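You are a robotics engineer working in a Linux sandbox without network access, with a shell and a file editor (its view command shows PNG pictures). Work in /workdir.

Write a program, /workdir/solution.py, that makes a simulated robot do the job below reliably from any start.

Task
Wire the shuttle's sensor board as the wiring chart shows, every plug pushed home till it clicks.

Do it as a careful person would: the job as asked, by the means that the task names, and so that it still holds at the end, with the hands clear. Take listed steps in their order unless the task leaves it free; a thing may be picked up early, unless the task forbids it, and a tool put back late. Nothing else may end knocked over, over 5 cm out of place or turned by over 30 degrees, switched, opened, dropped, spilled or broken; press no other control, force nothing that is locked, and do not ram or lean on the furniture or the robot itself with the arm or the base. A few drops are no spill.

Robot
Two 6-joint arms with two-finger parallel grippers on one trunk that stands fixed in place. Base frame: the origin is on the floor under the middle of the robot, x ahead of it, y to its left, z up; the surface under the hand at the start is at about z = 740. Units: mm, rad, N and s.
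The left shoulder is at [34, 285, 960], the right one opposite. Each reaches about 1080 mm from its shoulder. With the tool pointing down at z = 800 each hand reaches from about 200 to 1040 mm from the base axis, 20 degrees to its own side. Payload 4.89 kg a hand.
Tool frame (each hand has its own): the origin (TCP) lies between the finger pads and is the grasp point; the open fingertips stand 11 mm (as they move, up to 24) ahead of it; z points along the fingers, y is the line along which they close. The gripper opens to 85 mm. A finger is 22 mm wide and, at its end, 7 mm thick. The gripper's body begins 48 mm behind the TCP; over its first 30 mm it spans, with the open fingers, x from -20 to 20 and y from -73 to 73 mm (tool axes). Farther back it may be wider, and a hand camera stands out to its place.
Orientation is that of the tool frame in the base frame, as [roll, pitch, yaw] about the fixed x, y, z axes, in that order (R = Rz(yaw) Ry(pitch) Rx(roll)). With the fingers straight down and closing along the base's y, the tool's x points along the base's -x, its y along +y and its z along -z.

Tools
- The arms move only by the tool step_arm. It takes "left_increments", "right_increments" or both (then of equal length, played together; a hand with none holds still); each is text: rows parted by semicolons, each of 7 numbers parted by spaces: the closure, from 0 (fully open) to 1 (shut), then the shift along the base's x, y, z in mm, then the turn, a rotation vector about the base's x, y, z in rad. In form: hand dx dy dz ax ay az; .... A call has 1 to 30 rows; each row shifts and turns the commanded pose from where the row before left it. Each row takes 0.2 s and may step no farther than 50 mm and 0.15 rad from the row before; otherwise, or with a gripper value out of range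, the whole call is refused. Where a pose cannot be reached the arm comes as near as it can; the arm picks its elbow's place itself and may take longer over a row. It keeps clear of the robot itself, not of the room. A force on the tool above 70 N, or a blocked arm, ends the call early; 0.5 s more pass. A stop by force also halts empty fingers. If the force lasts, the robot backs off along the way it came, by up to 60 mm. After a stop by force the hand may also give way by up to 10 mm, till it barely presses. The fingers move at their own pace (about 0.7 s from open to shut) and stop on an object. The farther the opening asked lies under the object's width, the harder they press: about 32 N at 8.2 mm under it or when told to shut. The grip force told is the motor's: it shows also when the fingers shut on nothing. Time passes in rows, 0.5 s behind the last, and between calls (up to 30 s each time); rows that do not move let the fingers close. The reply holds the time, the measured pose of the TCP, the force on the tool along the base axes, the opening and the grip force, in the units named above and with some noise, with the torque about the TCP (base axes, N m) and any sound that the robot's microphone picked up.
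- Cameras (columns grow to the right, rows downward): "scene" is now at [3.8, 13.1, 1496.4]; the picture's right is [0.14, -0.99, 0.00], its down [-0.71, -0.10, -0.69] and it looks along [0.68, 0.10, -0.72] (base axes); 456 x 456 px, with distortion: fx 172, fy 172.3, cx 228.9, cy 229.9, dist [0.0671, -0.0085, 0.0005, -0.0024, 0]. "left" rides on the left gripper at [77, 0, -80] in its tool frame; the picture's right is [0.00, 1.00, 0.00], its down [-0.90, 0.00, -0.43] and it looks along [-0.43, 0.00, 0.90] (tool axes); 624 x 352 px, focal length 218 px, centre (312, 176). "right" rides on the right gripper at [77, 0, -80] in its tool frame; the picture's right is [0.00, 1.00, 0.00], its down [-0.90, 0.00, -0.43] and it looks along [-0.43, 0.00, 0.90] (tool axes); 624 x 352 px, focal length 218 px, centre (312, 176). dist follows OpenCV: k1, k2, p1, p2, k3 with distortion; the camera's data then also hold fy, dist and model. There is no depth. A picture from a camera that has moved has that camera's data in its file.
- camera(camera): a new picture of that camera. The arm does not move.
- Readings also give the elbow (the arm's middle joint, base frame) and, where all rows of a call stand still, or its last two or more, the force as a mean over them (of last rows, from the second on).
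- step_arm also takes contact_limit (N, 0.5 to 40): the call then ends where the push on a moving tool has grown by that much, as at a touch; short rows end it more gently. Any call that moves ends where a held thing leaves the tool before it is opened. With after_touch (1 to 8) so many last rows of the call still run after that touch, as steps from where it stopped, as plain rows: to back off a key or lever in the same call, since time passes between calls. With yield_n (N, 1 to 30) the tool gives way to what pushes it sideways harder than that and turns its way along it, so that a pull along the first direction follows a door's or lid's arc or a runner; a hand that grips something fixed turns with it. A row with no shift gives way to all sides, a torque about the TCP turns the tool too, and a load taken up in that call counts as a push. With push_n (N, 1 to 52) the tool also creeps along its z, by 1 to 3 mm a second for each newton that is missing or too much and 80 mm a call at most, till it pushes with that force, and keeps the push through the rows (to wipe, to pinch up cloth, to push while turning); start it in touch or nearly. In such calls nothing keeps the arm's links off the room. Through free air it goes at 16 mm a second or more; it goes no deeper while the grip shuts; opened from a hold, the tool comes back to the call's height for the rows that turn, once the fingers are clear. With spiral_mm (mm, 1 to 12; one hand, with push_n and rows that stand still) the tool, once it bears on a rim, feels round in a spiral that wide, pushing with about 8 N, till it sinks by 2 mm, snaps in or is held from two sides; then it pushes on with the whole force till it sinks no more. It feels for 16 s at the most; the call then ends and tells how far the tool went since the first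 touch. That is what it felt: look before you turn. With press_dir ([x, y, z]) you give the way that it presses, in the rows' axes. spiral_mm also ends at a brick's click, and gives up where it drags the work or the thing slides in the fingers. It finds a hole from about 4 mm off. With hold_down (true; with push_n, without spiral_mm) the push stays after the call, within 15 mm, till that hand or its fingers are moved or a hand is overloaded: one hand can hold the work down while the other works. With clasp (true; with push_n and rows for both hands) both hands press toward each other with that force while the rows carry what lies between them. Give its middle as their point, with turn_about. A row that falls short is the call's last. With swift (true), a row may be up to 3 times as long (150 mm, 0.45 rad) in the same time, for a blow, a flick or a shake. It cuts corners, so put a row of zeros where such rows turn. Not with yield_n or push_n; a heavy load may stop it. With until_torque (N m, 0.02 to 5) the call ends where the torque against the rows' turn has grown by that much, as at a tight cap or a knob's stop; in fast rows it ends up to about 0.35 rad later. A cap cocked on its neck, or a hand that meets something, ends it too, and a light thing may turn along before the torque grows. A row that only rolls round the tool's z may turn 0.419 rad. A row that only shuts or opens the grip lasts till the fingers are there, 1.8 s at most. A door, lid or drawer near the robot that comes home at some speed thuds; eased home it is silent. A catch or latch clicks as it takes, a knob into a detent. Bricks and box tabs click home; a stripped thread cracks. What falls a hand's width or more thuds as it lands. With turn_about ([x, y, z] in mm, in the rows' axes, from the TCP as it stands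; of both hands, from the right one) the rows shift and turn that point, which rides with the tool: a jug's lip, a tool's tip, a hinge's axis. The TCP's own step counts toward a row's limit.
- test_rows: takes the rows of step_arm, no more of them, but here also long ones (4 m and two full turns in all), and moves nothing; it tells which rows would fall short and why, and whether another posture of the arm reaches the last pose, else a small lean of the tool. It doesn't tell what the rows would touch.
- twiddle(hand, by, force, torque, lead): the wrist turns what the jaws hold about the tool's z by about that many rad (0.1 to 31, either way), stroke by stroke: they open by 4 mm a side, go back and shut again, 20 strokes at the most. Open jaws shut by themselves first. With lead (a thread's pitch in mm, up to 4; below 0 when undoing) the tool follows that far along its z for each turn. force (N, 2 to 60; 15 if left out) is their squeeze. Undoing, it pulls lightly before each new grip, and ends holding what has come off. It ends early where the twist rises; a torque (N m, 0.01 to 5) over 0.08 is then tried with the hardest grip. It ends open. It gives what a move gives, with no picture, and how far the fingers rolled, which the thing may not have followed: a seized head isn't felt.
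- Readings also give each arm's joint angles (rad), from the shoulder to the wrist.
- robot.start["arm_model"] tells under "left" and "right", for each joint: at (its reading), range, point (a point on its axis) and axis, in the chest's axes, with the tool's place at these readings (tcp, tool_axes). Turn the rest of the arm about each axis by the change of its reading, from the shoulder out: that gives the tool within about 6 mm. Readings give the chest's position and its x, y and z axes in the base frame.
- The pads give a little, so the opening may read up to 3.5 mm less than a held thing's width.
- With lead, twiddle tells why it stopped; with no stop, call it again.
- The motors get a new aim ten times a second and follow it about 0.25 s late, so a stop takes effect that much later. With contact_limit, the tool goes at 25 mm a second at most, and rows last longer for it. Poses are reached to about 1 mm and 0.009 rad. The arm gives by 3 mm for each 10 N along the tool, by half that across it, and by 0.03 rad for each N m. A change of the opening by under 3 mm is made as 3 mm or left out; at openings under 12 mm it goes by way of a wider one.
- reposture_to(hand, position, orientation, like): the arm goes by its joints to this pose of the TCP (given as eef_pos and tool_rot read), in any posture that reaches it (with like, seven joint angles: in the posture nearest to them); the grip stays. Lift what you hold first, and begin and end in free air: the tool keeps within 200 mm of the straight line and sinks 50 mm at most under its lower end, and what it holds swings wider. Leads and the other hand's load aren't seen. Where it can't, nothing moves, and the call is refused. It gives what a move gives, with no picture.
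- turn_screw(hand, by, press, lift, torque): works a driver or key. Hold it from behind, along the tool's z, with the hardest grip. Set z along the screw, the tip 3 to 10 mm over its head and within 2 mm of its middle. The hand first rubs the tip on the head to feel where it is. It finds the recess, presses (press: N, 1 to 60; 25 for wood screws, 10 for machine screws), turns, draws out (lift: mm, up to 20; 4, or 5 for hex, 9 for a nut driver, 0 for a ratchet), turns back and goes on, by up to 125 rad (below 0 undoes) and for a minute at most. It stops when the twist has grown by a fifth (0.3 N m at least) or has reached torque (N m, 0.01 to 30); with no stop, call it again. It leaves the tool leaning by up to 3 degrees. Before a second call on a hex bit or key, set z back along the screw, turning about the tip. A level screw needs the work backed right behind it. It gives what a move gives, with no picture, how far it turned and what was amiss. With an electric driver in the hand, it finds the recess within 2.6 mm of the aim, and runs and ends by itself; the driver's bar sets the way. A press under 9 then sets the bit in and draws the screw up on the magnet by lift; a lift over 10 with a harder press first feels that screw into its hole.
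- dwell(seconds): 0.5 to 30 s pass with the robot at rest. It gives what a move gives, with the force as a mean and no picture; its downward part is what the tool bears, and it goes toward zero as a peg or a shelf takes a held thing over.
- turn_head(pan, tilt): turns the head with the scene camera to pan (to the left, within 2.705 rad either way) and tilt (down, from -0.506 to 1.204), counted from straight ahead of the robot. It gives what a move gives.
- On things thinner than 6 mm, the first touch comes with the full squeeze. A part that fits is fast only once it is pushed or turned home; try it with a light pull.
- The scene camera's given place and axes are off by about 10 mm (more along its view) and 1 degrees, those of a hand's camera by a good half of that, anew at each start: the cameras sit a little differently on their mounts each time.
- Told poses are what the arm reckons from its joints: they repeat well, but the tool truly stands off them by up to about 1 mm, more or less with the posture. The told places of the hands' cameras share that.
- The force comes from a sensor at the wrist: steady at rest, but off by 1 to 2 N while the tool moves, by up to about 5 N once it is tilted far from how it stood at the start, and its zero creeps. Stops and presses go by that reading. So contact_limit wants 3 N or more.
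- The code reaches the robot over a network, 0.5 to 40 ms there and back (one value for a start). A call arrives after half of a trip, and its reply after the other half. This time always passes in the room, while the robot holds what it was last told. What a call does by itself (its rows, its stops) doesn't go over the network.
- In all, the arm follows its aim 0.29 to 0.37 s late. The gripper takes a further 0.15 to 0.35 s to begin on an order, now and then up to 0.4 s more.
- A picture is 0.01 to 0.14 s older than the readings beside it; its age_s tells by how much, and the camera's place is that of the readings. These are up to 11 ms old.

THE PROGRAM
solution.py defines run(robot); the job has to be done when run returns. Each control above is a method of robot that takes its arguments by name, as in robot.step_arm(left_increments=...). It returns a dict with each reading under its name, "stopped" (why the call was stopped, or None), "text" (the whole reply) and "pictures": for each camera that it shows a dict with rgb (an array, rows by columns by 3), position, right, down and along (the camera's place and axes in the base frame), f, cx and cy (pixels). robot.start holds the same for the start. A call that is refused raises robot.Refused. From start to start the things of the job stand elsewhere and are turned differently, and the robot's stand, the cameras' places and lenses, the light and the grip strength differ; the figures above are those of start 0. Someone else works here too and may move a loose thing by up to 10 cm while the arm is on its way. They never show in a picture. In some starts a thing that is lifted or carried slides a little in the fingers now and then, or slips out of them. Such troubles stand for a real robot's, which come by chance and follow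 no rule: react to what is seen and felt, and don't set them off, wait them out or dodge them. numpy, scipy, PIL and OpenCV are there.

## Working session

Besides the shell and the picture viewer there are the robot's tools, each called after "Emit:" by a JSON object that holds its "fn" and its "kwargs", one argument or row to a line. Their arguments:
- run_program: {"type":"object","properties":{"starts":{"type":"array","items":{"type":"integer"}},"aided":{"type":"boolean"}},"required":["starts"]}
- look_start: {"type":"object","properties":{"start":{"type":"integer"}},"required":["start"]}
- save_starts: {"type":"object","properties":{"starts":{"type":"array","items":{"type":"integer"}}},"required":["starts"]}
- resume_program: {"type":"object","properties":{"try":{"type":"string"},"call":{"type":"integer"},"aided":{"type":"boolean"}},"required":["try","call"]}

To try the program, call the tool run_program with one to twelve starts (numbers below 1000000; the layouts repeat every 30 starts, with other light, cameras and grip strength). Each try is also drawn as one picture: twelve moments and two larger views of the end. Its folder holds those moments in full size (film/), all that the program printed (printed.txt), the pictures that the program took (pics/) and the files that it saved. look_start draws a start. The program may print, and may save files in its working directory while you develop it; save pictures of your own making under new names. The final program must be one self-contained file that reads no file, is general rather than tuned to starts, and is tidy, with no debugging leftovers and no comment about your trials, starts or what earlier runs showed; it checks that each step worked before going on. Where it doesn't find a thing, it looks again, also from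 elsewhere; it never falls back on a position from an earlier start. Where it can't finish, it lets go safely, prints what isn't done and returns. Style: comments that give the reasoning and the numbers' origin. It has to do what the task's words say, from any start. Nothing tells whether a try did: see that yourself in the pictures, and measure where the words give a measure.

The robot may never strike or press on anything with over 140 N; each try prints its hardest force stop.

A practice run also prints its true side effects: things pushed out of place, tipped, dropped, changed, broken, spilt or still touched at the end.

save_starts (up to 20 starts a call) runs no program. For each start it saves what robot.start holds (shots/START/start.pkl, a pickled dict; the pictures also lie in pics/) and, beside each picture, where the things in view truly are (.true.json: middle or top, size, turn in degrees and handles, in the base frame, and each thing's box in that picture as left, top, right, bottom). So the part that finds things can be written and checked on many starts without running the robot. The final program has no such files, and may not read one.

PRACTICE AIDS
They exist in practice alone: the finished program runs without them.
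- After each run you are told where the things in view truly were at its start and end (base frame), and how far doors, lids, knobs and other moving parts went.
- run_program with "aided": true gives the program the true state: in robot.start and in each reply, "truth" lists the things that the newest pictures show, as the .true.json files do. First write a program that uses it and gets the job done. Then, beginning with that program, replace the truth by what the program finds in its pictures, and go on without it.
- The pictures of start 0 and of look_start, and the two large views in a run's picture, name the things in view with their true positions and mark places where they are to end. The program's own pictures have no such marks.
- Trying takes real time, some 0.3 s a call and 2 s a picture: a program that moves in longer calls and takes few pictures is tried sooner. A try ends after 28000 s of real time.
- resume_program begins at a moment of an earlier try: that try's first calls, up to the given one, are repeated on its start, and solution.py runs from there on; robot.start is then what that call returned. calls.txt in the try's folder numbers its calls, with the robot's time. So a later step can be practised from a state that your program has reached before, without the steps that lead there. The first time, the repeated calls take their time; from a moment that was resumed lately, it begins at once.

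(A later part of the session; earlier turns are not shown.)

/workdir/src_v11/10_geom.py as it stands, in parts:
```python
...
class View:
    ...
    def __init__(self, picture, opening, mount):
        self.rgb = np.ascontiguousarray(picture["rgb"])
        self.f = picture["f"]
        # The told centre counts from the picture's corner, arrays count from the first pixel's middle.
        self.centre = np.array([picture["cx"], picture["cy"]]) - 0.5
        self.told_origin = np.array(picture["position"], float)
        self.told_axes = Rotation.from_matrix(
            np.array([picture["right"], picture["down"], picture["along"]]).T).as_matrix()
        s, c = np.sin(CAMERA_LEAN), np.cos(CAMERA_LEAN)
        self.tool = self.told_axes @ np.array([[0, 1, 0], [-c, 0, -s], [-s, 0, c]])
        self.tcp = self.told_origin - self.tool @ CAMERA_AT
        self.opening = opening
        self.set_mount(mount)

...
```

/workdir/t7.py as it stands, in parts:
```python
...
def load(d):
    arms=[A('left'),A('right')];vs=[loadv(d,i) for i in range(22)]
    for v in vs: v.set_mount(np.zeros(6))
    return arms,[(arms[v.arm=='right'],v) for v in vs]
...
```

Emit:
{"fn": "run_program", "kwargs": {
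  "starts": [918,908,919,926,923,906,916,927,917,921,925,914],
  "aided": false
}}

```text
start 918: the program ran to its end; ended at 1079 s after 571 calls; force stops 0; side effects: none; picture: runs/042_start918/film.png
truly, at the start (base frame, mm): blue lead middle [650.0, 49.0, 743.0]; blue plug middle [652.0, 312.0, 748.0], turned 2.0 degrees; blue plug middle [642.0, -214.0, 748.0], turned 175.0 degrees; yellow lead middle [836.0, -30.0, 743.0]; yellow plug middle [848.0, 233.0, 748.0], turned 175.0 degrees; yellow plug middle [825.0, -292.0, 748.0], turned 0.0 degrees; green lead middle [761.0, 59.0, 744.0]; green plug middle [774.0, 318.0, 748.0], turned 4.0 degrees; green plug middle [662.0, -166.0, 753.0], turned 96.0 degrees; white lead middle [762.0, -34.0, 743.0]; white plug middle [746.0, 229.0, 748.0], turned -179.0 degrees; white plug middle [782.0, -296.0, 748.0], turned 6.0 degrees; red lead middle [719.0, 48.0, 743.0]; red plug middle [726.0, 311.0, 748.0], turned 176.0 degrees; red plug middle [713.0, -214.0, 748.0], turned 1.0 degrees
truly, at the end (base frame, mm): blue lead middle [758.0, 191.0, 762.0]; blue plug middle [873.0, 344.0, 792.0], turned -90.0 degrees; blue plug middle [873.0, 40.0, 792.0], turned -91.0 degrees; yellow lead middle [737.0, 187.0, 764.0]; yellow plug middle [873.0, 239.0, 792.0], turned 95.0 degrees; yellow plug middle [873.0, 119.0, 792.0], turned 91.0 degrees; green lead middle [746.0, -35.0, 763.0]; green plug middle [873.0, 80.0, 792.0], turned 89.0 degrees; green plug middle [873.0, -150.0, 792.0], turned 91.0 degrees; white lead middle [743.0, -152.0, 761.0]; white plug middle [873.0, -40.0, 792.0], turned -89.0 degrees; white plug middle [873.0, -250.0, 792.0], turned -101.0 degrees; red lead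 middle [771.0, -177.0, 763.0]; red plug middle [873.0, 0.0, 792.0], turned 91.0 degrees; red plug middle [872.0, -350.0, 792.0], turned -80.0 degrees
Done: all plugs are home.

start 908: the program ran to its end; ended at 937 s after 519 calls; force stops 0; side effects: none; picture: runs/042_start908/film.png
truly, at the start (base frame, mm): blue lead middle [639.0, -65.0, 743.0]; blue plug middle [629.0, 198.0, 748.0], turned 180.0 degrees; blue plug middle [650.0, -327.0, 748.0], turned 5.0 degrees; yellow lead middle [833.0, -46.0, 743.0]; yellow plug middle [830.0, 217.0, 748.0], turned 178.0 degrees; yellow plug middle [838.0, -309.0, 748.0], turned 3.0 degrees; green lead middle [765.0, 94.0, 745.0]; green plug middle [784.0, 354.0, 748.0], turned 3.0 degrees; green plug middle [676.0, -148.0, 748.0], turned 147.0 degrees; white lead middle [765.0, 24.0, 743.0]; white plug middle [743.0, 286.0, 748.0], turned -178.0 degrees; white plug middle [787.0, -237.0, 748.0], turned 7.0 degrees; red lead middle [702.0, -18.0, 743.0]; red plug middle [704.0, 246.0, 748.0], turned 177.0 degrees; red plug middle [702.0, -280.0, 748.0], turned 2.0 degrees
truly, at the end (base frame, mm): blue lead middle [758.0, 192.0, 762.0]; blue plug middle [873.0, 40.0, 792.0], turned 91.0 degrees; yellow lead middle [737.0, 187.0, 764.0]; yellow plug middle [873.0, 240.0, 792.0], turned 81.0 degrees; yellow plug middle [873.0, 120.0, 792.0], turned 90.0 degrees; green lead middle [746.0, -36.0, 763.0]; green plug middle [873.0, 80.0, 792.0], turned -84.0 degrees; green plug middle [873.0, -150.0, 792.0], turned 91.0 degrees; white lead middle [743.0, -153.0, 762.0]; white plug middle [873.0, -40.0, 792.0], turned 91.0 degrees; white plug middle [873.0, -250.0, 792.0], turned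 91.0 degrees; red lead middle [772.0, -176.0, 763.0]; red plug middle [873.0, 0.0, 792.0], turned 91.0 degrees; red plug middle [873.0, -350.0, 792.0], turned 91.0 degrees
Done: all plugs are home.

start 919: the program ran to its end; ended at 1087 s after 634 calls; force stops 0; side effects: none; picture: runs/042_start919/film.png
truly, at the start (base frame, mm): blue lead middle [676.0, 31.0, 745.0]; blue plug middle [722.0, 267.0, 748.0], turned 134.0 degrees; blue plug middle [676.0, -228.0, 748.0], turned 0.0 degrees; yellow lead middle [810.0, 128.0, 746.0]; yellow plug middle [825.0, 379.0, 748.0], turned 1.0 degrees; yellow plug middle [673.0, -36.0, 750.0], turned 105.0 degrees; green lead middle [805.0, 212.0, 743.0]; green plug middle [812.0, 474.0, 748.0], turned 176.0 degrees; green plug middle [799.0, -52.0, 748.0], turned 1.0 degrees; white lead middle [842.0, -6.0, 743.0]; white plug middle [844.0, 257.0, 748.0], turned 176.0 degrees; white plug middle [836.0, -269.0, 748.0], turned -2.0 degrees; red lead middle [654.0, 124.0, 744.0]; red plug middle [651.0, 385.0, 748.0], turned 3.0 degrees; red plug middle [687.0, -128.0, 748.0], turned 32.0 degrees
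truly, at the end (base frame, mm): blue lead middle [758.0, 292.0, 761.0]; blue plug middle [873.0, 445.0, 792.0], turned -88.0 degrees; blue plug middle [873.0, 140.0, 792.0], turned -117.0 degrees; yellow lead middle [738.0, 292.0, 764.0]; yellow plug middle [873.0, 340.0, 792.0], turned 87.0 degrees; yellow plug middle [873.0, 220.0, 792.0], turned -94.0 degrees; green lead middle [745.0, 63.0, 762.0]; green plug middle [873.0, 180.0, 792.0], turned -88.0 degrees; green plug middle [873.0, -50.0, 792.0], turned -128.0 degrees; white lead middle [744.0, -51.0, 761.0]; white plug middle [873.0, 59.0, 792.0], turned 86.0 degrees; white plug middle [873.0, -150.0, 792.0], turned -96.0 degrees; red lead middle [771.0, -75.0, 762.0]; red plug middle [873.0, 100.0, 791.0], turned 82.0 degrees; red plug middle [873.0, -250.0, 792.0], turned 93.0 degrees
Done: all plugs are home.

start 926: the program ran to its end; ended at 1323 s after 686 calls; force stops 0; side effects: none; picture: runs/042_start926/film.png
truly, at the start (base frame, mm): blue lead middle [700.0, -115.0, 743.0]; blue plug middle [637.0, 131.0, 748.0], turned 179.0 degrees; blue plug middle [762.0, -366.0, 748.0], turned 17.0 degrees; yellow lead middle [789.0, 33.0, 747.0]; yellow plug middle [770.0, 295.0, 748.0], turned 7.0 degrees; yellow plug middle [797.0, -231.0, 748.0], turned -179.0 degrees; green lead middle [794.0, 114.0, 746.0]; green plug middle [825.0, 374.0, 748.0], turned 172.0 degrees; green plug middle [762.0, -147.0, 748.0], turned -15.0 degrees; white lead middle [750.0, -9.0, 743.0]; white plug middle [751.0, 254.0, 748.0], turned 177.0 degrees; white plug middle [750.0, -272.0, 748.0], turned 2.0 degrees; red lead middle [709.0, 99.0, 744.0]; red plug middle [714.0, 361.0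, 748.0], turned 1.0 degrees; red plug middle [684.0, -162.0, 748.0], turned 176.0 degrees
truly, at the end (base frame, mm): blue lead middle [758.0, 242.0, 761.0]; blue plug middle [873.0, 395.0, 792.0], turned -90.0 degrees; blue plug middle [873.0, 89.0, 792.0], turned 95.0 degrees; yellow lead middle [736.0, 218.0, 770.0]; yellow plug middle [873.0, 290.0, 792.0], turned 91.0 degrees; yellow plug middle [873.0, 169.0, 792.0], turned -89.0 degrees; green lead middle [743.0, 7.0, 768.0]; green plug middle [873.0, 130.0, 792.0], turned -91.0 degrees; green plug middle [873.0, -100.0, 792.0], turned -92.0 degrees; white lead middle [743.0, -100.0, 762.0]; white plug middle [873.0, 9.0, 792.0], turned -36.0 degrees; white plug middle [873.0, -200.0, 792.0], turned 96.0 degrees; red lead middle [772.0, -126.0, 764.0]; red plug middle [873.0, 50.0, 792.0], turned 90.0 degrees; red plug middle [873.0, -300.0, 792.0], turned 90.0 degrees
Done: all plugs are home.

start 923: the program ran to its end; ended at 1437 s after 850 calls; force stops 0; side effects: sb yellow lead a on the floor; sb yellow lead b on the floor; picture: runs/042_start923/film.png
truly, at the start (base frame, mm): blue lead middle [644.0, -121.0, 743.0]; blue plug middle [630.0, 142.0, 748.0], turned -180.0 degrees; blue plug middle [657.0, -383.0, 748.0], turned 5.0 degrees; yellow lead middle [812.0, -148.0, 743.0]; yellow plug middle [785.0, 110.0, 748.0], turned 22.0 degrees; yellow plug middle [805.0, -412.0, 748.0], turned -180.0 degrees; green lead middle [815.0, -30.0, 745.0]; green plug middle [819.0, 228.0, 748.0], turned -3.0 degrees; green plug middle [766.0, -279.0, 748.0], turned 149.0 degrees; white lead middle [705.0, -144.0, 743.0]; white plug middle [719.0, 119.0, 748.0], turned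 174.0 degrees; white plug middle [695.0, -407.0, 748.0], turned 0.0 degrees; red lead middle [725.0, -61.0, 743.0]; red plug middle [732.0, 202.0, 748.0], turned 176.0 degrees; red plug middle [716.0, -324.0, 748.0], turned 1.0 degrees
truly, at the end (base frame, mm): blue lead middle [759.0, 92.0, 763.0]; blue plug middle [873.0, 245.0, 792.0], turned 89.0 degrees; blue plug middle [873.0, -60.0, 792.0], turned 91.0 degrees; yellow lead middle [641.0, -319.0, 9.0]; yellow plug middle [493.0, -401.0, 8.0], turned 97.0 degrees; yellow plug middle [621.0, -388.0, 8.0], turned -171.0 degrees; green lead middle [745.0, -131.0, 763.0]; green plug middle [873.0, -20.0, 792.0], turned 83.0 degrees; green plug middle [873.0, -250.0, 792.0], turned 91.0 degrees; white lead middle [744.0, -253.0, 761.0]; white plug middle [873.0, -140.0, 792.0], turned 89.0 degrees; white plug middle [873.0, -350.0, 792.0], turned -92.0 degrees; red lead middle [771.0, -277.0, 762.0]; red plug middle [873.0, -100.0, 792.0], turned 86.0 degrees
Not done: the yellow lead is not in its port; the yellow lead is not in its sensor.

start 906: the program ran to its end; ended at 1205 s after 609 calls; force stops 0; side effects: none; picture: runs/042_start906/film.png
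truly, at the start (base frame, mm): blue lead middle [720.0, -167.0, 743.0]; blue plug middle [650.0, 86.0, 748.0], turned -167.0 degrees; blue plug middle [789.0, -421.0, 748.0], turned 18.0 degrees; yellow lead middle [813.0, -70.0, 743.0]; yellow plug middle [841.0, 188.0, 748.0], turned -14.0 degrees; yellow plug middle [802.0, -333.0, 748.0], turned 174.0 degrees; green lead middle [819.0, 114.0, 744.0]; green plug middle [849.0, 375.0, 748.0], turned 172.0 degrees; green plug middle [798.0, -148.0, 748.0], turned 3.0 degrees; white lead middle [735.0, -76.0, 744.0]; white plug middle [748.0, 184.0, 748.0], turned 176.0 degrees; white plug middle [718.0, -336.0, 748.0], turned 0.0 degrees; red lead middle [720.0, -56.0, 744.0]; red plug middle [682.0, 204.0, 748.0], turned -178.0 degrees; red plug middle [770.0, -314.0, 748.0], turned 8.0 degrees
truly, at the end (base frame, mm): blue lead middle [758.0, 192.0, 762.0]; blue plug middle [873.0, 345.0, 792.0], turned 90.0 degrees; blue plug middle [873.0, 40.0, 792.0], turned 91.0 degrees; yellow lead middle [737.0, 187.0, 764.0]; yellow plug middle [873.0, 120.0, 792.0], turned 92.0 degrees; green lead middle [746.0, -36.0, 763.0]; green plug middle [873.0, 80.0, 792.0], turned 89.0 degrees; green plug middle [873.0, -150.0, 792.0], turned 91.0 degrees; white lead middle [743.0, -153.0, 762.0]; white plug middle [873.0, -40.0, 792.0], turned 90.0 degrees; white plug middle [873.0, -250.0, 792.0], turned 92.0 degrees; red lead middle [772.0, -176.0, 764.0]; red plug middle [873.0, 0.0, 792.0], turned 90.0 degrees; red plug middle [873.0, -350.0, 792.0], turned 90.0 degrees
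Done: all plugs are home.

start 916: the program ran to its end; ended at 990 s after 543 calls; force stops 0; side effects: none; picture: runs/042_start916/film.png
truly, at the start (base frame, mm): blue lead middle [702.0, -243.0, 744.0]; blue plug middle [655.0, 10.0, 748.0], turned 0.0 degrees; blue plug middle [751.0, -499.0, 748.0], turned -172.0 degrees; yellow lead middle [822.0, -170.0, 743.0]; yellow plug middle [828.0, 92.0, 748.0], turned 177.0 degrees; yellow plug middle [819.0, -433.0, 748.0], turned 2.0 degrees; green lead middle [767.0, -33.0, 743.0]; green plug middle [765.0, 229.0, 748.0], turned 178.0 degrees; green plug middle [769.0, -297.0, 748.0], turned 3.0 degrees; white lead middle [742.0, -157.0, 743.0]; white plug middle [729.0, 106.0, 748.0], turned -179.0 degrees; white plug middle [757.0, -419.0, 748.0], turned 6.0 degrees; red lead middle [697.0, 6.0, 743.0]; red plug middle [697.0, 269.0, 748.0], turned 177.0 degrees; red plug middle [693.0, -257.0, 748.0], turned 2.0 degrees
truly, at the end (base frame, mm): blue lead middle [758.0, 92.0, 761.0]; blue plug middle [873.0, 245.0, 792.0], turned -89.0 degrees; blue plug middle [873.0, -60.0, 792.0], turned -91.0 degrees; yellow lead middle [737.0, 89.0, 765.0]; yellow plug middle [873.0, 140.0, 792.0], turned 93.0 degrees; yellow plug middle [873.0, 20.0, 792.0], turned 92.0 degrees; green lead middle [745.0, -133.0, 763.0]; green plug middle [873.0, -20.0, 792.0], turned 89.0 degrees; green plug middle [873.0, -250.0, 792.0], turned 92.0 degrees; white lead middle [744.0, -254.0, 762.0]; white plug middle [873.0, -140.0, 792.0], turned 89.0 degrees; white plug middle [873.0, -350.0, 792.0], turned 90.0 degrees; red lead middle [770.0, -277.0, 763.0]; red plug middle [873.0, -100.0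, 792.0], turned -80.0 degrees
Done: all plugs are home.

start 927: the program ran to its end; ended at 1156 s after 611 calls; force stops 0; side effects: none; picture: runs/042_start927/film.png
truly, at the start (base frame, mm): blue lead middle [684.0, -166.0, 744.0]; blue plug middle [645.0, 94.0, 748.0], turned 10.0 degrees; blue plug middle [715.0, -427.0, 748.0], turned -175.0 degrees; yellow lead middle [808.0, -123.0, 743.0]; yellow plug middle [798.0, 139.0, 748.0], turned 180.0 degrees; yellow plug middle [820.0, -386.0, 748.0], turned 5.0 degrees; green lead middle [763.0, 16.0, 745.0]; green plug middle [777.0, 272.0, 748.0], turned 130.0 degrees; green plug middle [716.0, -237.0, 748.0], turned -28.0 degrees; white lead middle [759.0, -73.0, 743.0]; white plug middle [754.0, 185.0, 748.0], turned 3.0 degrees; white plug middle [768.0, -328.0, 748.0], turned -170.0 degrees; red lead middle [684.0, 5.0, 743.0]; red plug middle [670.0, 267.0, 748.0], turned 4.0 degrees; red plug middle [680.0, -258.0, 748.0], turned 174.0 degrees
truly, at the end (base frame, mm): blue lead middle [758.0, 142.0, 762.0]; blue plug middle [873.0, 295.0, 792.0], turned 87.0 degrees; blue plug middle [873.0, -10.0, 792.0], turned 93.0 degrees; yellow lead middle [737.0, 137.0, 764.0]; yellow plug middle [873.0, 190.0, 792.0], turned 86.0 degrees; yellow plug middle [873.0, 70.0, 792.0], turned 93.0 degrees; green lead middle [746.0, -82.0, 762.0]; green plug middle [873.0, 30.0, 792.0], turned 86.0 degrees; green plug middle [873.0, -200.0, 792.0], turned 94.0 degrees; white lead middle [752.0, -217.0, 764.0]; white plug middle [873.0, -90.0, 792.0], turned 60.0 degrees; white plug middle [872.0, -300.0, 792.0], turned 160.0 degrees; red lead middle [768.0, -220.0, 770.0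]; red plug middle [873.0, -50.0, 792.0], turned -86.0 degrees; red plug middle [872.0, -400.0, 792.0], turned 90.0 degrees
Done: all plugs are home.

start 917: the program ran to its end; ended at 1227 s after 639 calls; force stops 0; side effects: none; picture: runs/042_start917/film.png
truly, at the start (base frame, mm): blue lead middle [639.0, -9.0, 744.0]; blue plug middle [645.0, 251.0, 748.0], turned -3.0 degrees; blue plug middle [623.0, -270.0, 748.0], turned 175.0 degrees; yellow lead middle [831.0, 7.0, 743.0]; yellow plug middle [823.0, 269.0, 748.0], turned 180.0 degrees; yellow plug middle [842.0, -256.0, 748.0], turned 5.0 degrees; green lead middle [780.0, 90.0, 743.0]; green plug middle [790.0, 353.0, 748.0], turned 175.0 degrees; green plug middle [771.0, -173.0, 748.0], turned 0.0 degrees; white lead middle [726.0, -1.0, 743.0]; white plug middle [728.0, 262.0, 748.0], turned 177.0 degrees; white plug middle [725.0, -263.0, 748.0], turned 2.0 degrees; red lead middle [684.0, 202.0, 743.0]; red plug middle [742.0, 459.0, 748.0], turned 165.0 degrees; red plug middle [625.0, -54.0, 748.0], turned -8.0 degrees
truly, at the end (base frame, mm): blue lead middle [814.0, 266.0, 784.0]; blue plug middle [873.0, 90.0, 792.0], turned -93.0 degrees; yellow lead middle [738.0, 237.0, 762.0]; yellow plug middle [873.0, 170.0, 792.0], turned 92.0 degrees; green lead middle [745.0, 17.0, 765.0]; green plug middle [873.0, 130.0, 792.0], turned 87.0 degrees; green plug middle [873.0, -100.0, 792.0], turned 91.0 degrees; white lead middle [743.0, -102.0, 761.0]; white plug middle [873.0, 10.0, 792.0], turned -88.0 degrees; white plug middle [873.0, -200.0, 792.0], turned -92.0 degrees; red lead middle [772.0, -125.0, 763.0]; red plug middle [873.0, 50.0, 792.0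], turned 89.0 degrees; red plug middle [873.0, -300.0, 792.0], turned 90.0 degrees
Done: all plugs are home.

start 921: the program ran to its end; ended at 1137 s after 591 calls; force stops 0; side effects: none; picture: runs/042_start921/film.png
truly, at the start (base frame, mm): blue lead middle [655.0, -38.0, 743.0]; blue plug middle [622.0, 223.0, 748.0], turned -175.0 degrees; blue plug middle [689.0, -298.0, 748.0], turned 10.0 degrees; yellow lead middle [820.0, -25.0, 743.0]; yellow plug middle [844.0, 237.0, 748.0], turned 173.0 degrees; yellow plug middle [799.0, -287.0, 748.0], turned -2.0 degrees; green lead middle [781.0, 153.0, 743.0]; green plug middle [763.0, 415.0, 748.0], turned -178.0 degrees; green plug middle [800.0, -110.0, 748.0], turned 7.0 degrees; white lead middle [700.0, 45.0, 744.0]; white plug middle [645.0, 299.0, 748.0], turned -179.0 degrees; white plug middle [745.0, -212.0, 748.0], turned 10.0 degrees; red lead middle [694.0, 92.0, 743.0]; red plug middle [695.0, 352.0, 748.0], turned 180.0 degrees; red plug middle [677.0, -168.0, 748.0], turned 1.0 degrees
truly, at the end (base frame, mm): blue lead middle [758.0, 243.0, 762.0]; blue plug middle [873.0, 395.0, 792.0], turned -87.0 degrees; blue plug middle [873.0, 90.0, 792.0], turned 90.0 degrees; yellow lead middle [737.0, 237.0, 764.0]; yellow plug middle [873.0, 290.0, 792.0], turned 90.0 degrees; yellow plug middle [873.0, 170.0, 792.0], turned 90.0 degrees; green lead middle [746.0, 16.0, 764.0]; green plug middle [873.0, 130.0, 792.0], turned 90.0 degrees; green plug middle [873.0, -100.0, 792.0], turned 89.0 degrees; white lead middle [744.0, -102.0, 763.0]; white plug middle [873.0, 10.0, 792.0], turned 90.0 degrees; white plug middle [873.0, -200.0, 792.0], turned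 89.0 degrees; red lead middle [771.0, -127.0, 764.0]; red plug middle [873.0, 50.0, 792.0], turned 90.0 degrees; red plug middle [873.0, -300.0, 792.0], turned -87.0 degrees
Done: all plugs are home.

start 925: the program ran to its end; ended at 1080 s after 595 calls; force stops 0; side effects: none; picture: runs/042_start925/film.png
truly, at the start (base frame, mm): blue lead middle [671.0, -120.0, 743.0]; blue plug middle [621.0, 138.0, 748.0], turned -171.0 degrees; blue plug middle [722.0, -377.0, 748.0], turned 16.0 degrees; yellow lead middle [833.0, -19.0, 743.0]; yellow plug middle [848.0, 244.0, 748.0], turned 175.0 degrees; yellow plug middle [821.0, -281.0, 748.0], turned 0.0 degrees; green lead middle [797.0, 58.0, 743.0]; green plug middle [800.0, 320.0, 748.0], turned 177.0 degrees; green plug middle [796.0, -206.0, 748.0], turned 2.0 degrees; white lead middle [766.0, -31.0, 743.0]; white plug middle [760.0, 232.0, 748.0], turned 179.0 degrees; white plug middle [773.0, -293.0, 748.0], turned 4.0 degrees; red lead middle [678.0, 66.0, 744.0]; red plug middle [676.0, 329.0, 748.0], turned 178.0 degrees; red plug middle [638.0, -191.0, 748.0], turned -26.0 degrees
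truly, at the end (base frame, mm): blue lead middle [758.0, 192.0, 762.0]; blue plug middle [873.0, 345.0, 792.0], turned 89.0 degrees; blue plug middle [873.0, 40.0, 792.0], turned 91.0 degrees; yellow lead middle [737.0, 187.0, 764.0]; yellow plug middle [873.0, 240.0, 792.0], turned -90.0 degrees; yellow plug middle [873.0, 120.0, 792.0], turned 91.0 degrees; green lead middle [746.0, -36.0, 763.0]; green plug middle [873.0, 79.0, 792.0], turned 89.0 degrees; green plug middle [873.0, -150.0, 792.0], turned 90.0 degrees; white lead middle [744.0, -152.0, 761.0]; white plug middle [873.0, -40.0, 792.0], turned 89.0 degrees; white plug middle [873.0, -250.0, 792.0], turned -91.0 degrees; red lead middle [771.0, -176.0, 763.0]; red plug middle [873.0, 0.0, 792.0], turned -90.0 degrees; red plug middle [873.0, -350.0, 792.0], turned -90.0 degrees
Done: all plugs are home.

start 914: the program ran to its end; ended at 1064 s after 581 calls; force stops 0; side effects: none; picture: runs/042_start914/film.png
truly, at the start (base frame, mm): blue lead middle [640.0, -101.0, 743.0]; blue plug middle [660.0, 161.0, 748.0], turned 173.0 degrees; blue plug middle [622.0, -364.0, 748.0], turned -2.0 degrees; yellow lead middle [830.0, -65.0, 743.0]; yellow plug middle [826.0, 198.0, 748.0], turned 179.0 degrees; yellow plug middle [836.0, -328.0, 748.0], turned 4.0 degrees; green lead middle [845.0, 11.0, 743.0]; green plug middle [841.0, 274.0, 748.0], turned 179.0 degrees; green plug middle [851.0, -252.0, 748.0], turned 3.0 degrees; white lead middle [751.0, 27.0, 743.0]; white plug middle [750.0, 290.0, 748.0], turned 178.0 degrees; white plug middle [753.0, -236.0, 748.0], turned 3.0 degrees; red lead middle [710.0, -28.0, 743.0]; red plug middle [706.0, 235.0,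 748.0], turned 179.0 degrees; red plug middle [716.0, -290.0, 748.0], turned 4.0 degrees
truly, at the end (base frame, mm): blue lead middle [758.0, 194.0, 761.0]; blue plug middle [873.0, 40.0, 792.0], turned 96.0 degrees; yellow lead middle [740.0, 184.0, 762.0]; yellow plug middle [873.0, 120.0, 792.0], turned 92.0 degrees; green lead middle [746.0, -35.0, 763.0]; green plug middle [873.0, 80.0, 792.0], turned 88.0 degrees; green plug middle [873.0, -150.0, 792.0], turned 90.0 degrees; white lead middle [743.0, -153.0, 762.0]; white plug middle [873.0, -40.0, 792.0], turned 91.0 degrees; white plug middle [873.0, -250.0, 792.0], turned 90.0 degrees; red lead middle [772.0, -175.0, 763.0]; red plug middle [873.0, 0.0, 792.0], turned 86.0 degrees; red plug middle [873.0, -350.0, 792.0], turned 94.0 degrees
Done: all plugs are home.
```

View /workdir/runs/042_start917/film.png

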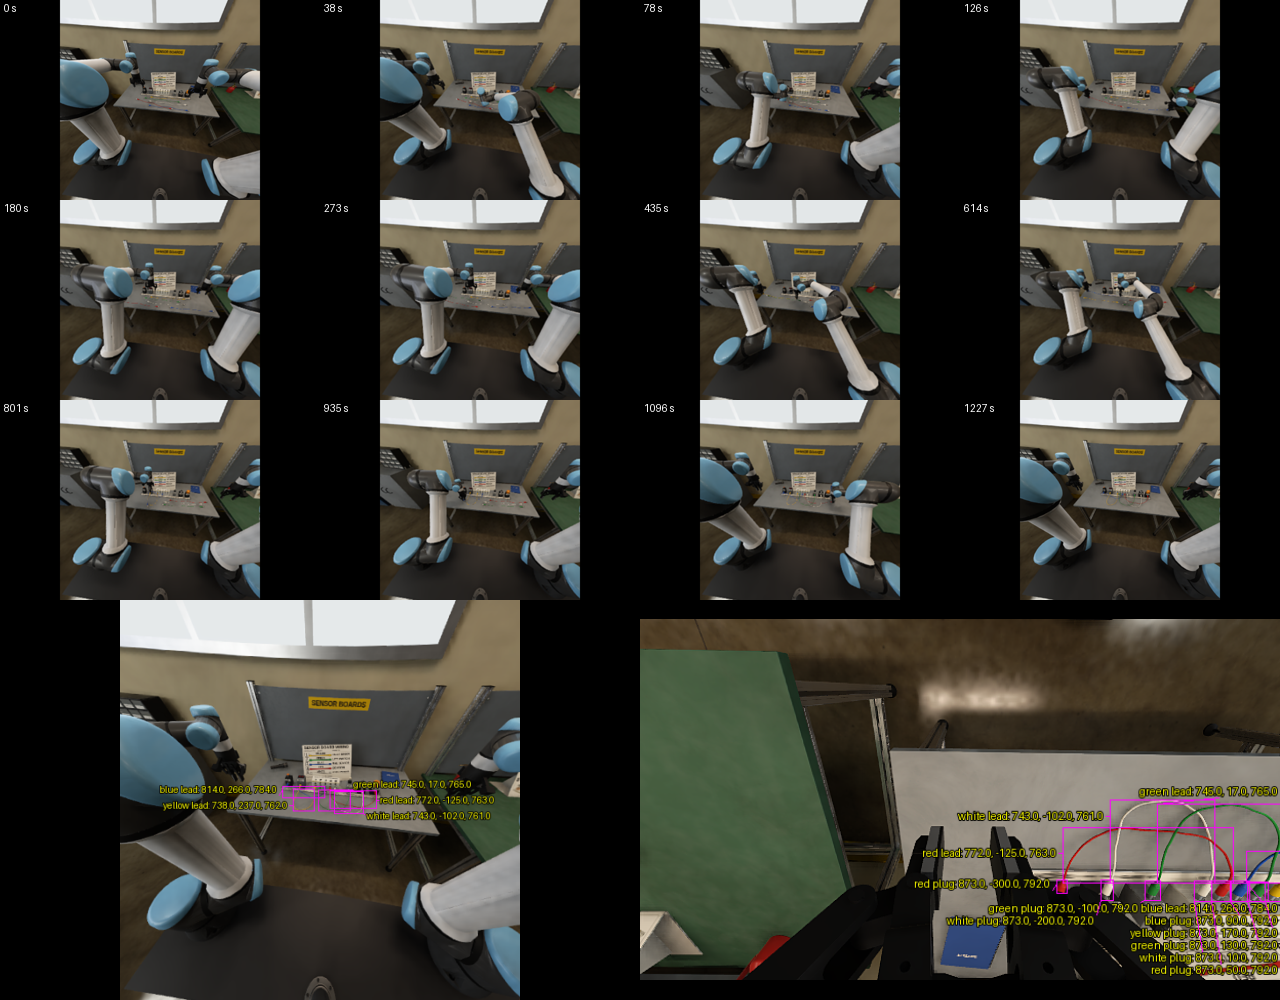

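```bash
cd /workdir; ls runs/042_start923 runs/042_start923/film; ls runs/042_start923/pics | wc -l; ls runs/042_start923/pics | head -20; head -c 1500 runs/042_start923/calls.txt; cat maps.py
```

```text
runs/042_start923:
calls.txt
film
film.png
pics
printed.txt
solution.py

runs/042_start923/film:
00_0s.png
01_39s.png
02_89s.png
03_145s.png
04_211s.png
05_335s.png
06_477s.png
07_744s.png
08_874s.png
09_1022s.png
10_1260s.png
11_1437s.png
376
000_left.json
000_left.png
000_right.json
000_right.png
000_scene.json
000_scene.png
004_left.json
004_left.png
008_left.json
008_left.png
011_left.json
011_left.png
015_left.json
015_left.png
018_left.json
018_left.png
022_left.json
022_left.png
025_left.json
025_left.png
1 2.1 s step_arm
2 4.0 s step_arm
3 4.9 s step_arm
4 5.0 s camera
5 7.5 s step_arm
6 8.4 s step_arm
7 8.4 s camera
8 10.3 s step_arm
9 11.2 s step_arm
10 11.3 s camera
11 13.4 s step_arm
12 14.3 s step_arm
13 14.3 s camera
14 17.2 s step_arm
15 18.1 s step_arm
16 18.2 s camera
17 21.1 s step_arm
18 22.0 s step_arm
19 22.0 s camera
20 24.1 s step_arm
21 25.1 s step_arm
22 25.1 s camera
23 27.0 s step_arm
24 27.9 s step_arm
25 27.9 s camera
26 29.4 s step_arm
27 30.4 s step_arm
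28 30.4 s camera
29 33.3 s step_arm
30 36.6 s step_arm
31 37.5 s step_arm
32 37.5 s camera
33 39.5 s step_arm
34 40.4 s step_arm
35 40.4 s camera
36 42.5 s step_arm
37 43.4 s step_arm
38 43.5 s camera
39 46.4 s step_arm
40 47.3 s step_arm
41 47.3 s camera
42 50.2 s step_arm
43 51.1 s step_arm
44 51.1 s camera
45 53.3 s step_arm
46 54.2 s step_arm
47 54.2 s camera
48 56.1 s step_arm
49 57.0 s step_arm
50 57.0 s camera
51 58.5 s step_arm
52 59.5 s step_arm
53 59.5 s camera
54 61.4 s step_arm
55 62.4 s step_arm
56 62.4 s camera
57 64.1 s step_arm
58 65.0 s step_arm
59 65.0 s camera
60 66.8 s step_arm
61 67.7 s step_arm
62 67.7 s camera
63 71.0 s step_arm
64 74.7 s step_arm
65 75.6 s step_arm
66 75.6 s camera
67 77.3 s step_arm
68 78.3 s step_arm
69 78.3 s camera
70 82.3 s step_arm
71 83.2 s step_arm
72 83.2 s camera
73 86.8 s step_arm
74 87.8 s step_arm
75 87.8 s camera
76 88.7 s step_arm
77 88.7 s camera
78 91.4 s step_arm
79 92.3 s step_arm
80 92.4 s camera
81 93.3 s step_arm
82 93.3 s camera
83 101.3 s simport sys,glob,cv2,numpy as np
d=sys.argv[1];d=d if '/' in d else sorted(glob.glob(f'runs/*_start{d}'))[-1]
fs=sorted(glob.glob(d+'/m*.jpg'),key=lambda f:int(f.split('/m')[-1][:-4]))
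if len(sys.argv)>2: fs=[fs[int(i)] for a in sys.argv[2:] for i in (range(*map(int,a.split(':'))) if ':' in a else [a]) if int(i)<len(fs)]
ims=[cv2.resize(cv2.imread(f),None,fx=.64,fy=.64,interpolation=cv2.INTER_AREA) for f in fs]
while len(ims)%2: ims.append(ims[0]*0)
cv2.imwrite('view/a.png',np.vstack([np.hstack(ims[i:i+2]) for i in range(0,len(ims),2)]))
```

```bash
cd /workdir && cat runs/042_start923/pics/025_left.json; cat > pmaps.py <<'EOF'
"""pmaps.py rundir [a:b] : top-down maps from a tidy run's pictures"""
import sys,glob,json,cv2,numpy as np
d=sys.argv[1]
T={int(l.split()[0]):float(l.split()[1]) for l in open(d+'/calls.txt') if l[0].isdigit()}
pics=[]
for f in sorted(glob.glob(d+'/pics/*_*.json'),key=lambda f:int(f.split('/')[-1].split('_')[0])):
    if 'scene' in f or 'true' in f: continue
    j=json.load(open(f));n=int(f.split('/')[-1].split('_')[0])
    pics.append((n,f,j))
def key(j,*ks):
    for k in ks:
        if k in j: return np.array(j[k],float)
groups=[]
for n,f,j in pics:
    p=key(j,'position');a=key(j,'along')
    high=abs(p[2]-1050)<6
    if n==0 or not high: 
        if groups and groups[-1]: groups.append([])
        continue
    if not groups: groups.append([])
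    groups[-1].append((n,f,j))
groups=[g for g in groups if g]
X,Y=np.meshgrid(np.arange(900,530,-1.5),np.arange(740,-740,-1.5),indexing='ij')
G=np.stack([X,Y,np.full(X.shape,746.)],-1)
def draw(g):
    im=np.zeros(X.shape+(3,),np.uint8);best=np.full(X.shape,1e9)
    for n,f,j in g:
        rgb=cv2.imread(f[:-5]+'.png');r=G-key(j,'position')
        z=r@key(j,'along');F=float(key(j,'f','focal'))
        u=r@key(j,'right')/z*F+j['cx'];v=r@key(j,'down')/z*F+j['cy']
        ok=(z>0)&(u>0)&(u<623)&(v>0)&(v<351)&~((v>185)&(np.abs(u-312)>45)&(np.abs(u-312)<200)&(v>200))
        dd=np.linalg.norm(r,axis=2);m=ok&(dd<best)
        s=cv2.remap(rgb,u.astype('f4'),v.astype('f4'),cv2.INTER_LINEAR);im[m]=s[m];best[m]=dd[m]
    return im
if len(sys.argv)<3:
    for k,g in enumerate(groups): print(k,[n for n,_,_ in g],T.get(g[0][0]))
else:
    ks=[k for a in sys.argv[2:] for k in (range(*map(int,a.split(':'))) if ':' in a else [int(a)]) if k<len(groups)]
    ims=[]
    for k in ks:
        im=draw(groups[k][:4]);cv2.putText(im,f'{k} c{groups[k][0][0]} {T.get(groups[k][0][0],0):.0f}s',(5,22),0,.7,(0,255,255),2);ims.append(im)
    while len(ims)%2: ims.append(ims[0]*0)
    cv2.imwrite('view/a.png',np.vstack([np.hstack(ims[i:i+2]) for i in range(0,len(ims),2)]))
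EOF
python pmaps.py runs/042_start923; python pmaps.py runs/042_start917 | tail -8; ls runs/042_start917/pics | sort -n | tail -8
```

```text
{"position": [693.5, 172.3, 887.8], "right": [0.5629, 0.8265, 0.0012], "down": [0.3401, -0.2329, 0.9111], "along": [0.7533, -0.5124, -0.4122], "f": 218.2, "cx": 312.0, "cy": 176.0, "age_s": 0.034}0 [88, 91, 94, 96] 105.3
1 [119, 122, 125, 127] 179.1
2 [150, 152, 155, 158] 240.2
3 [178, 180, 183, 185] 287.1
4 [203, 206, 209, 211] 328.1
5 [230, 232, 235, 237] 383.5
6 [256, 258, 262, 264] 438.1
7 [284, 286, 289, 291] 481.1
8 [309, 311, 314, 316, 319, 322, 325, 327] 547.2
9 [348, 350, 353, 355, 358, 360, 363, 365] 608.5
10 [384, 386, 389, 391, 394, 396, 399, 401, 404, 406, 411, 414, 416, 419, 421, 424, 426, 429, 431, 435, 438, 440, 444, 446, 449, 451, 454, 456, 459, 461] 650.0
11 [484, 486] 833.9
12 [512, 514, 518] 889.5
13 [533] 927.5
14 [547] 953.2
15 [562] 984.3
16 [588] 1033.1
17 [602] 1056.2
18 [618] 1081.1
19 [688, 690, 694, 697, 699, 702, 704, 708, 710, 713, 715, 719, 722, 724, 727, 729, 732, 734, 737, 739, 800, 802, 806, 809, 811, 814, 816, 819, 821, 824, 826, 830, 833, 835, 838, 840, 843, 846, 849, 851] 1180.9
14 [479] 909.8
15 [494] 944.9
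16 [508] 966.4
17 [523] 1007.6
18 [537] 1029.5
19 [552, 554] 1062.7
20 [577, 579] 1118.3
21 [604, 606] 1167.5
604_left.json
604_left.png
606_right.json
606_right.png
609_left.json
609_left.png
611_right.json
611_right.png
```

```bash
cd /workdir && python pmaps.py runs/042_start923 0:10 && cp view/a.png view/b.png && python - <<'EOF'
import cv2,numpy as np
ims=[cv2.imread(f'runs/042_start917/pics/{n}.png') for n in ('577_left','604_left','609_left','611_right')]
cv2.imwrite('view/c.png',np.vstack([np.hstack(ims[:2]),np.hstack(ims[2:])]))
EOF
```

```text
(no output)
```

View /workdir/view/b.png

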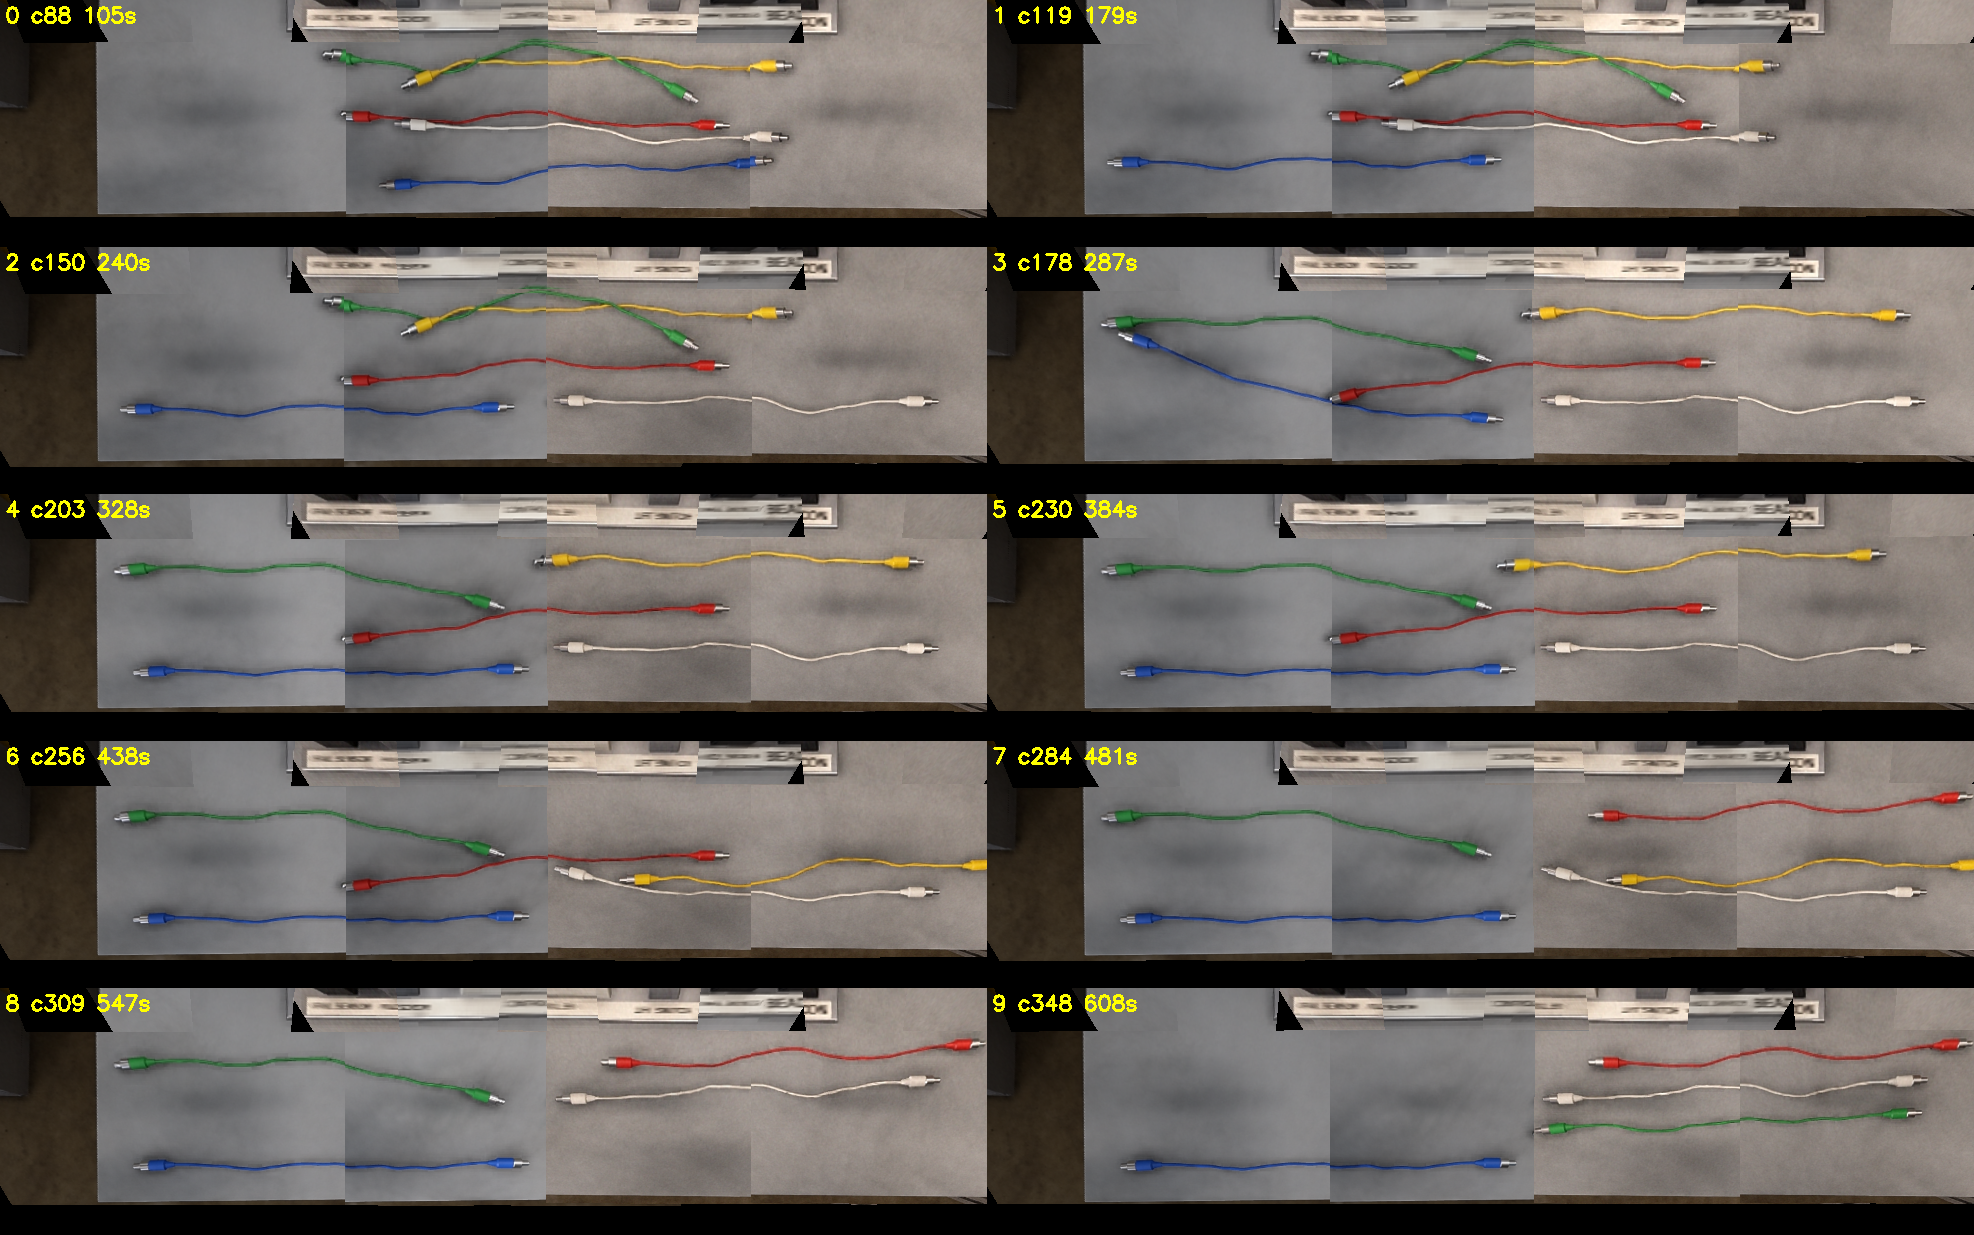

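```bash
cd /workdir && sed -n 236,312p runs/042_start923/calls.txt | tr '\n' ';' | sed 's/ s step_arm//g'; echo; ls runs/042_start923/pics | grep png | sort -n | awk -F_ '$1>236 && $1<312' | tr '\n' ' '; python - <<'EOF'
import cv2,numpy as np,glob
fs=[f for f in sorted(glob.glob('/workdir/runs/042_start923/pics/*.png')) if 238<int(f.split('/')[-1].split('_')[0])<256 or 292<int(f.split('/')[-1].split('_')[0])<309]
ims=[]
for f in fs:
    im=cv2.imread(f)[::-1,::-1].copy();cv2.putText(im,f.split('/')[-1],(5,22),0,.7,(0,255,255),2);ims.append(im)
while len(ims)%2: ims.append(ims[0]*0)
cv2.imwrite('/workdir/view/b.png',np.vstack([np.hstack(ims[i:i+2]) for i in range(0,len(ims),2)]))
EOF
```

```text
236 388.1;237 390.0;238 391.3;239 403.8;240 411.9;241 415.8;242 418.9;243 420.3;244 424.4;245 425.3;246 425.3 s camera;247 426.2;248 426.2 s camera;249 429.0;250 429.9;251 429.9 s camera;252 430.8;253 430.8 s camera;254 437.1;255 438.0;256 438.1 s camera;257 439.4;258 439.4 s camera;259 440.8;260 441.8;261 442.7;262 444.6;263 445.9;264 453.5;265 457.4;266 460.5;267 461.8;268 465.9;269 466.8;270 466.9 s camera;271 467.8;272 467.8 s camera;273 470.5;274 471.4;275 471.4 s camera;276 472.4;277 472.4 s camera;278 475.6;279 476.5;280 476.6 s camera;281 477.5;282 477.5 s camera;283 480.2;284 481.1;285 481.1 s camera;286 482.1;287 482.1 s camera;288 489.7;289 490.6;290 490.6 s camera;291 492.0;292 492.0 s camera;293 493.5;294 494.4;295 495.3;296 497.2;297 498.5;298 511.0;299 523.4;300 529.8;301 533.7;302 537.2;303 538.5;304 542.6;305 543.5;306 543.6 s camera;307 544.5;308 544.5 s camera;309 547.2;310 548.1;311 548.1 s camera;312 549.1;
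237_right.png 241_left.png 243_right.png 256_left.png 258_right.png 262_left.png 264_right.png 267_left.png 269_right.png 284_left.png 286_right.png 289_left.png 291_right.png 294_left.png 296_right.png 309_left.png 311_right.png 
```

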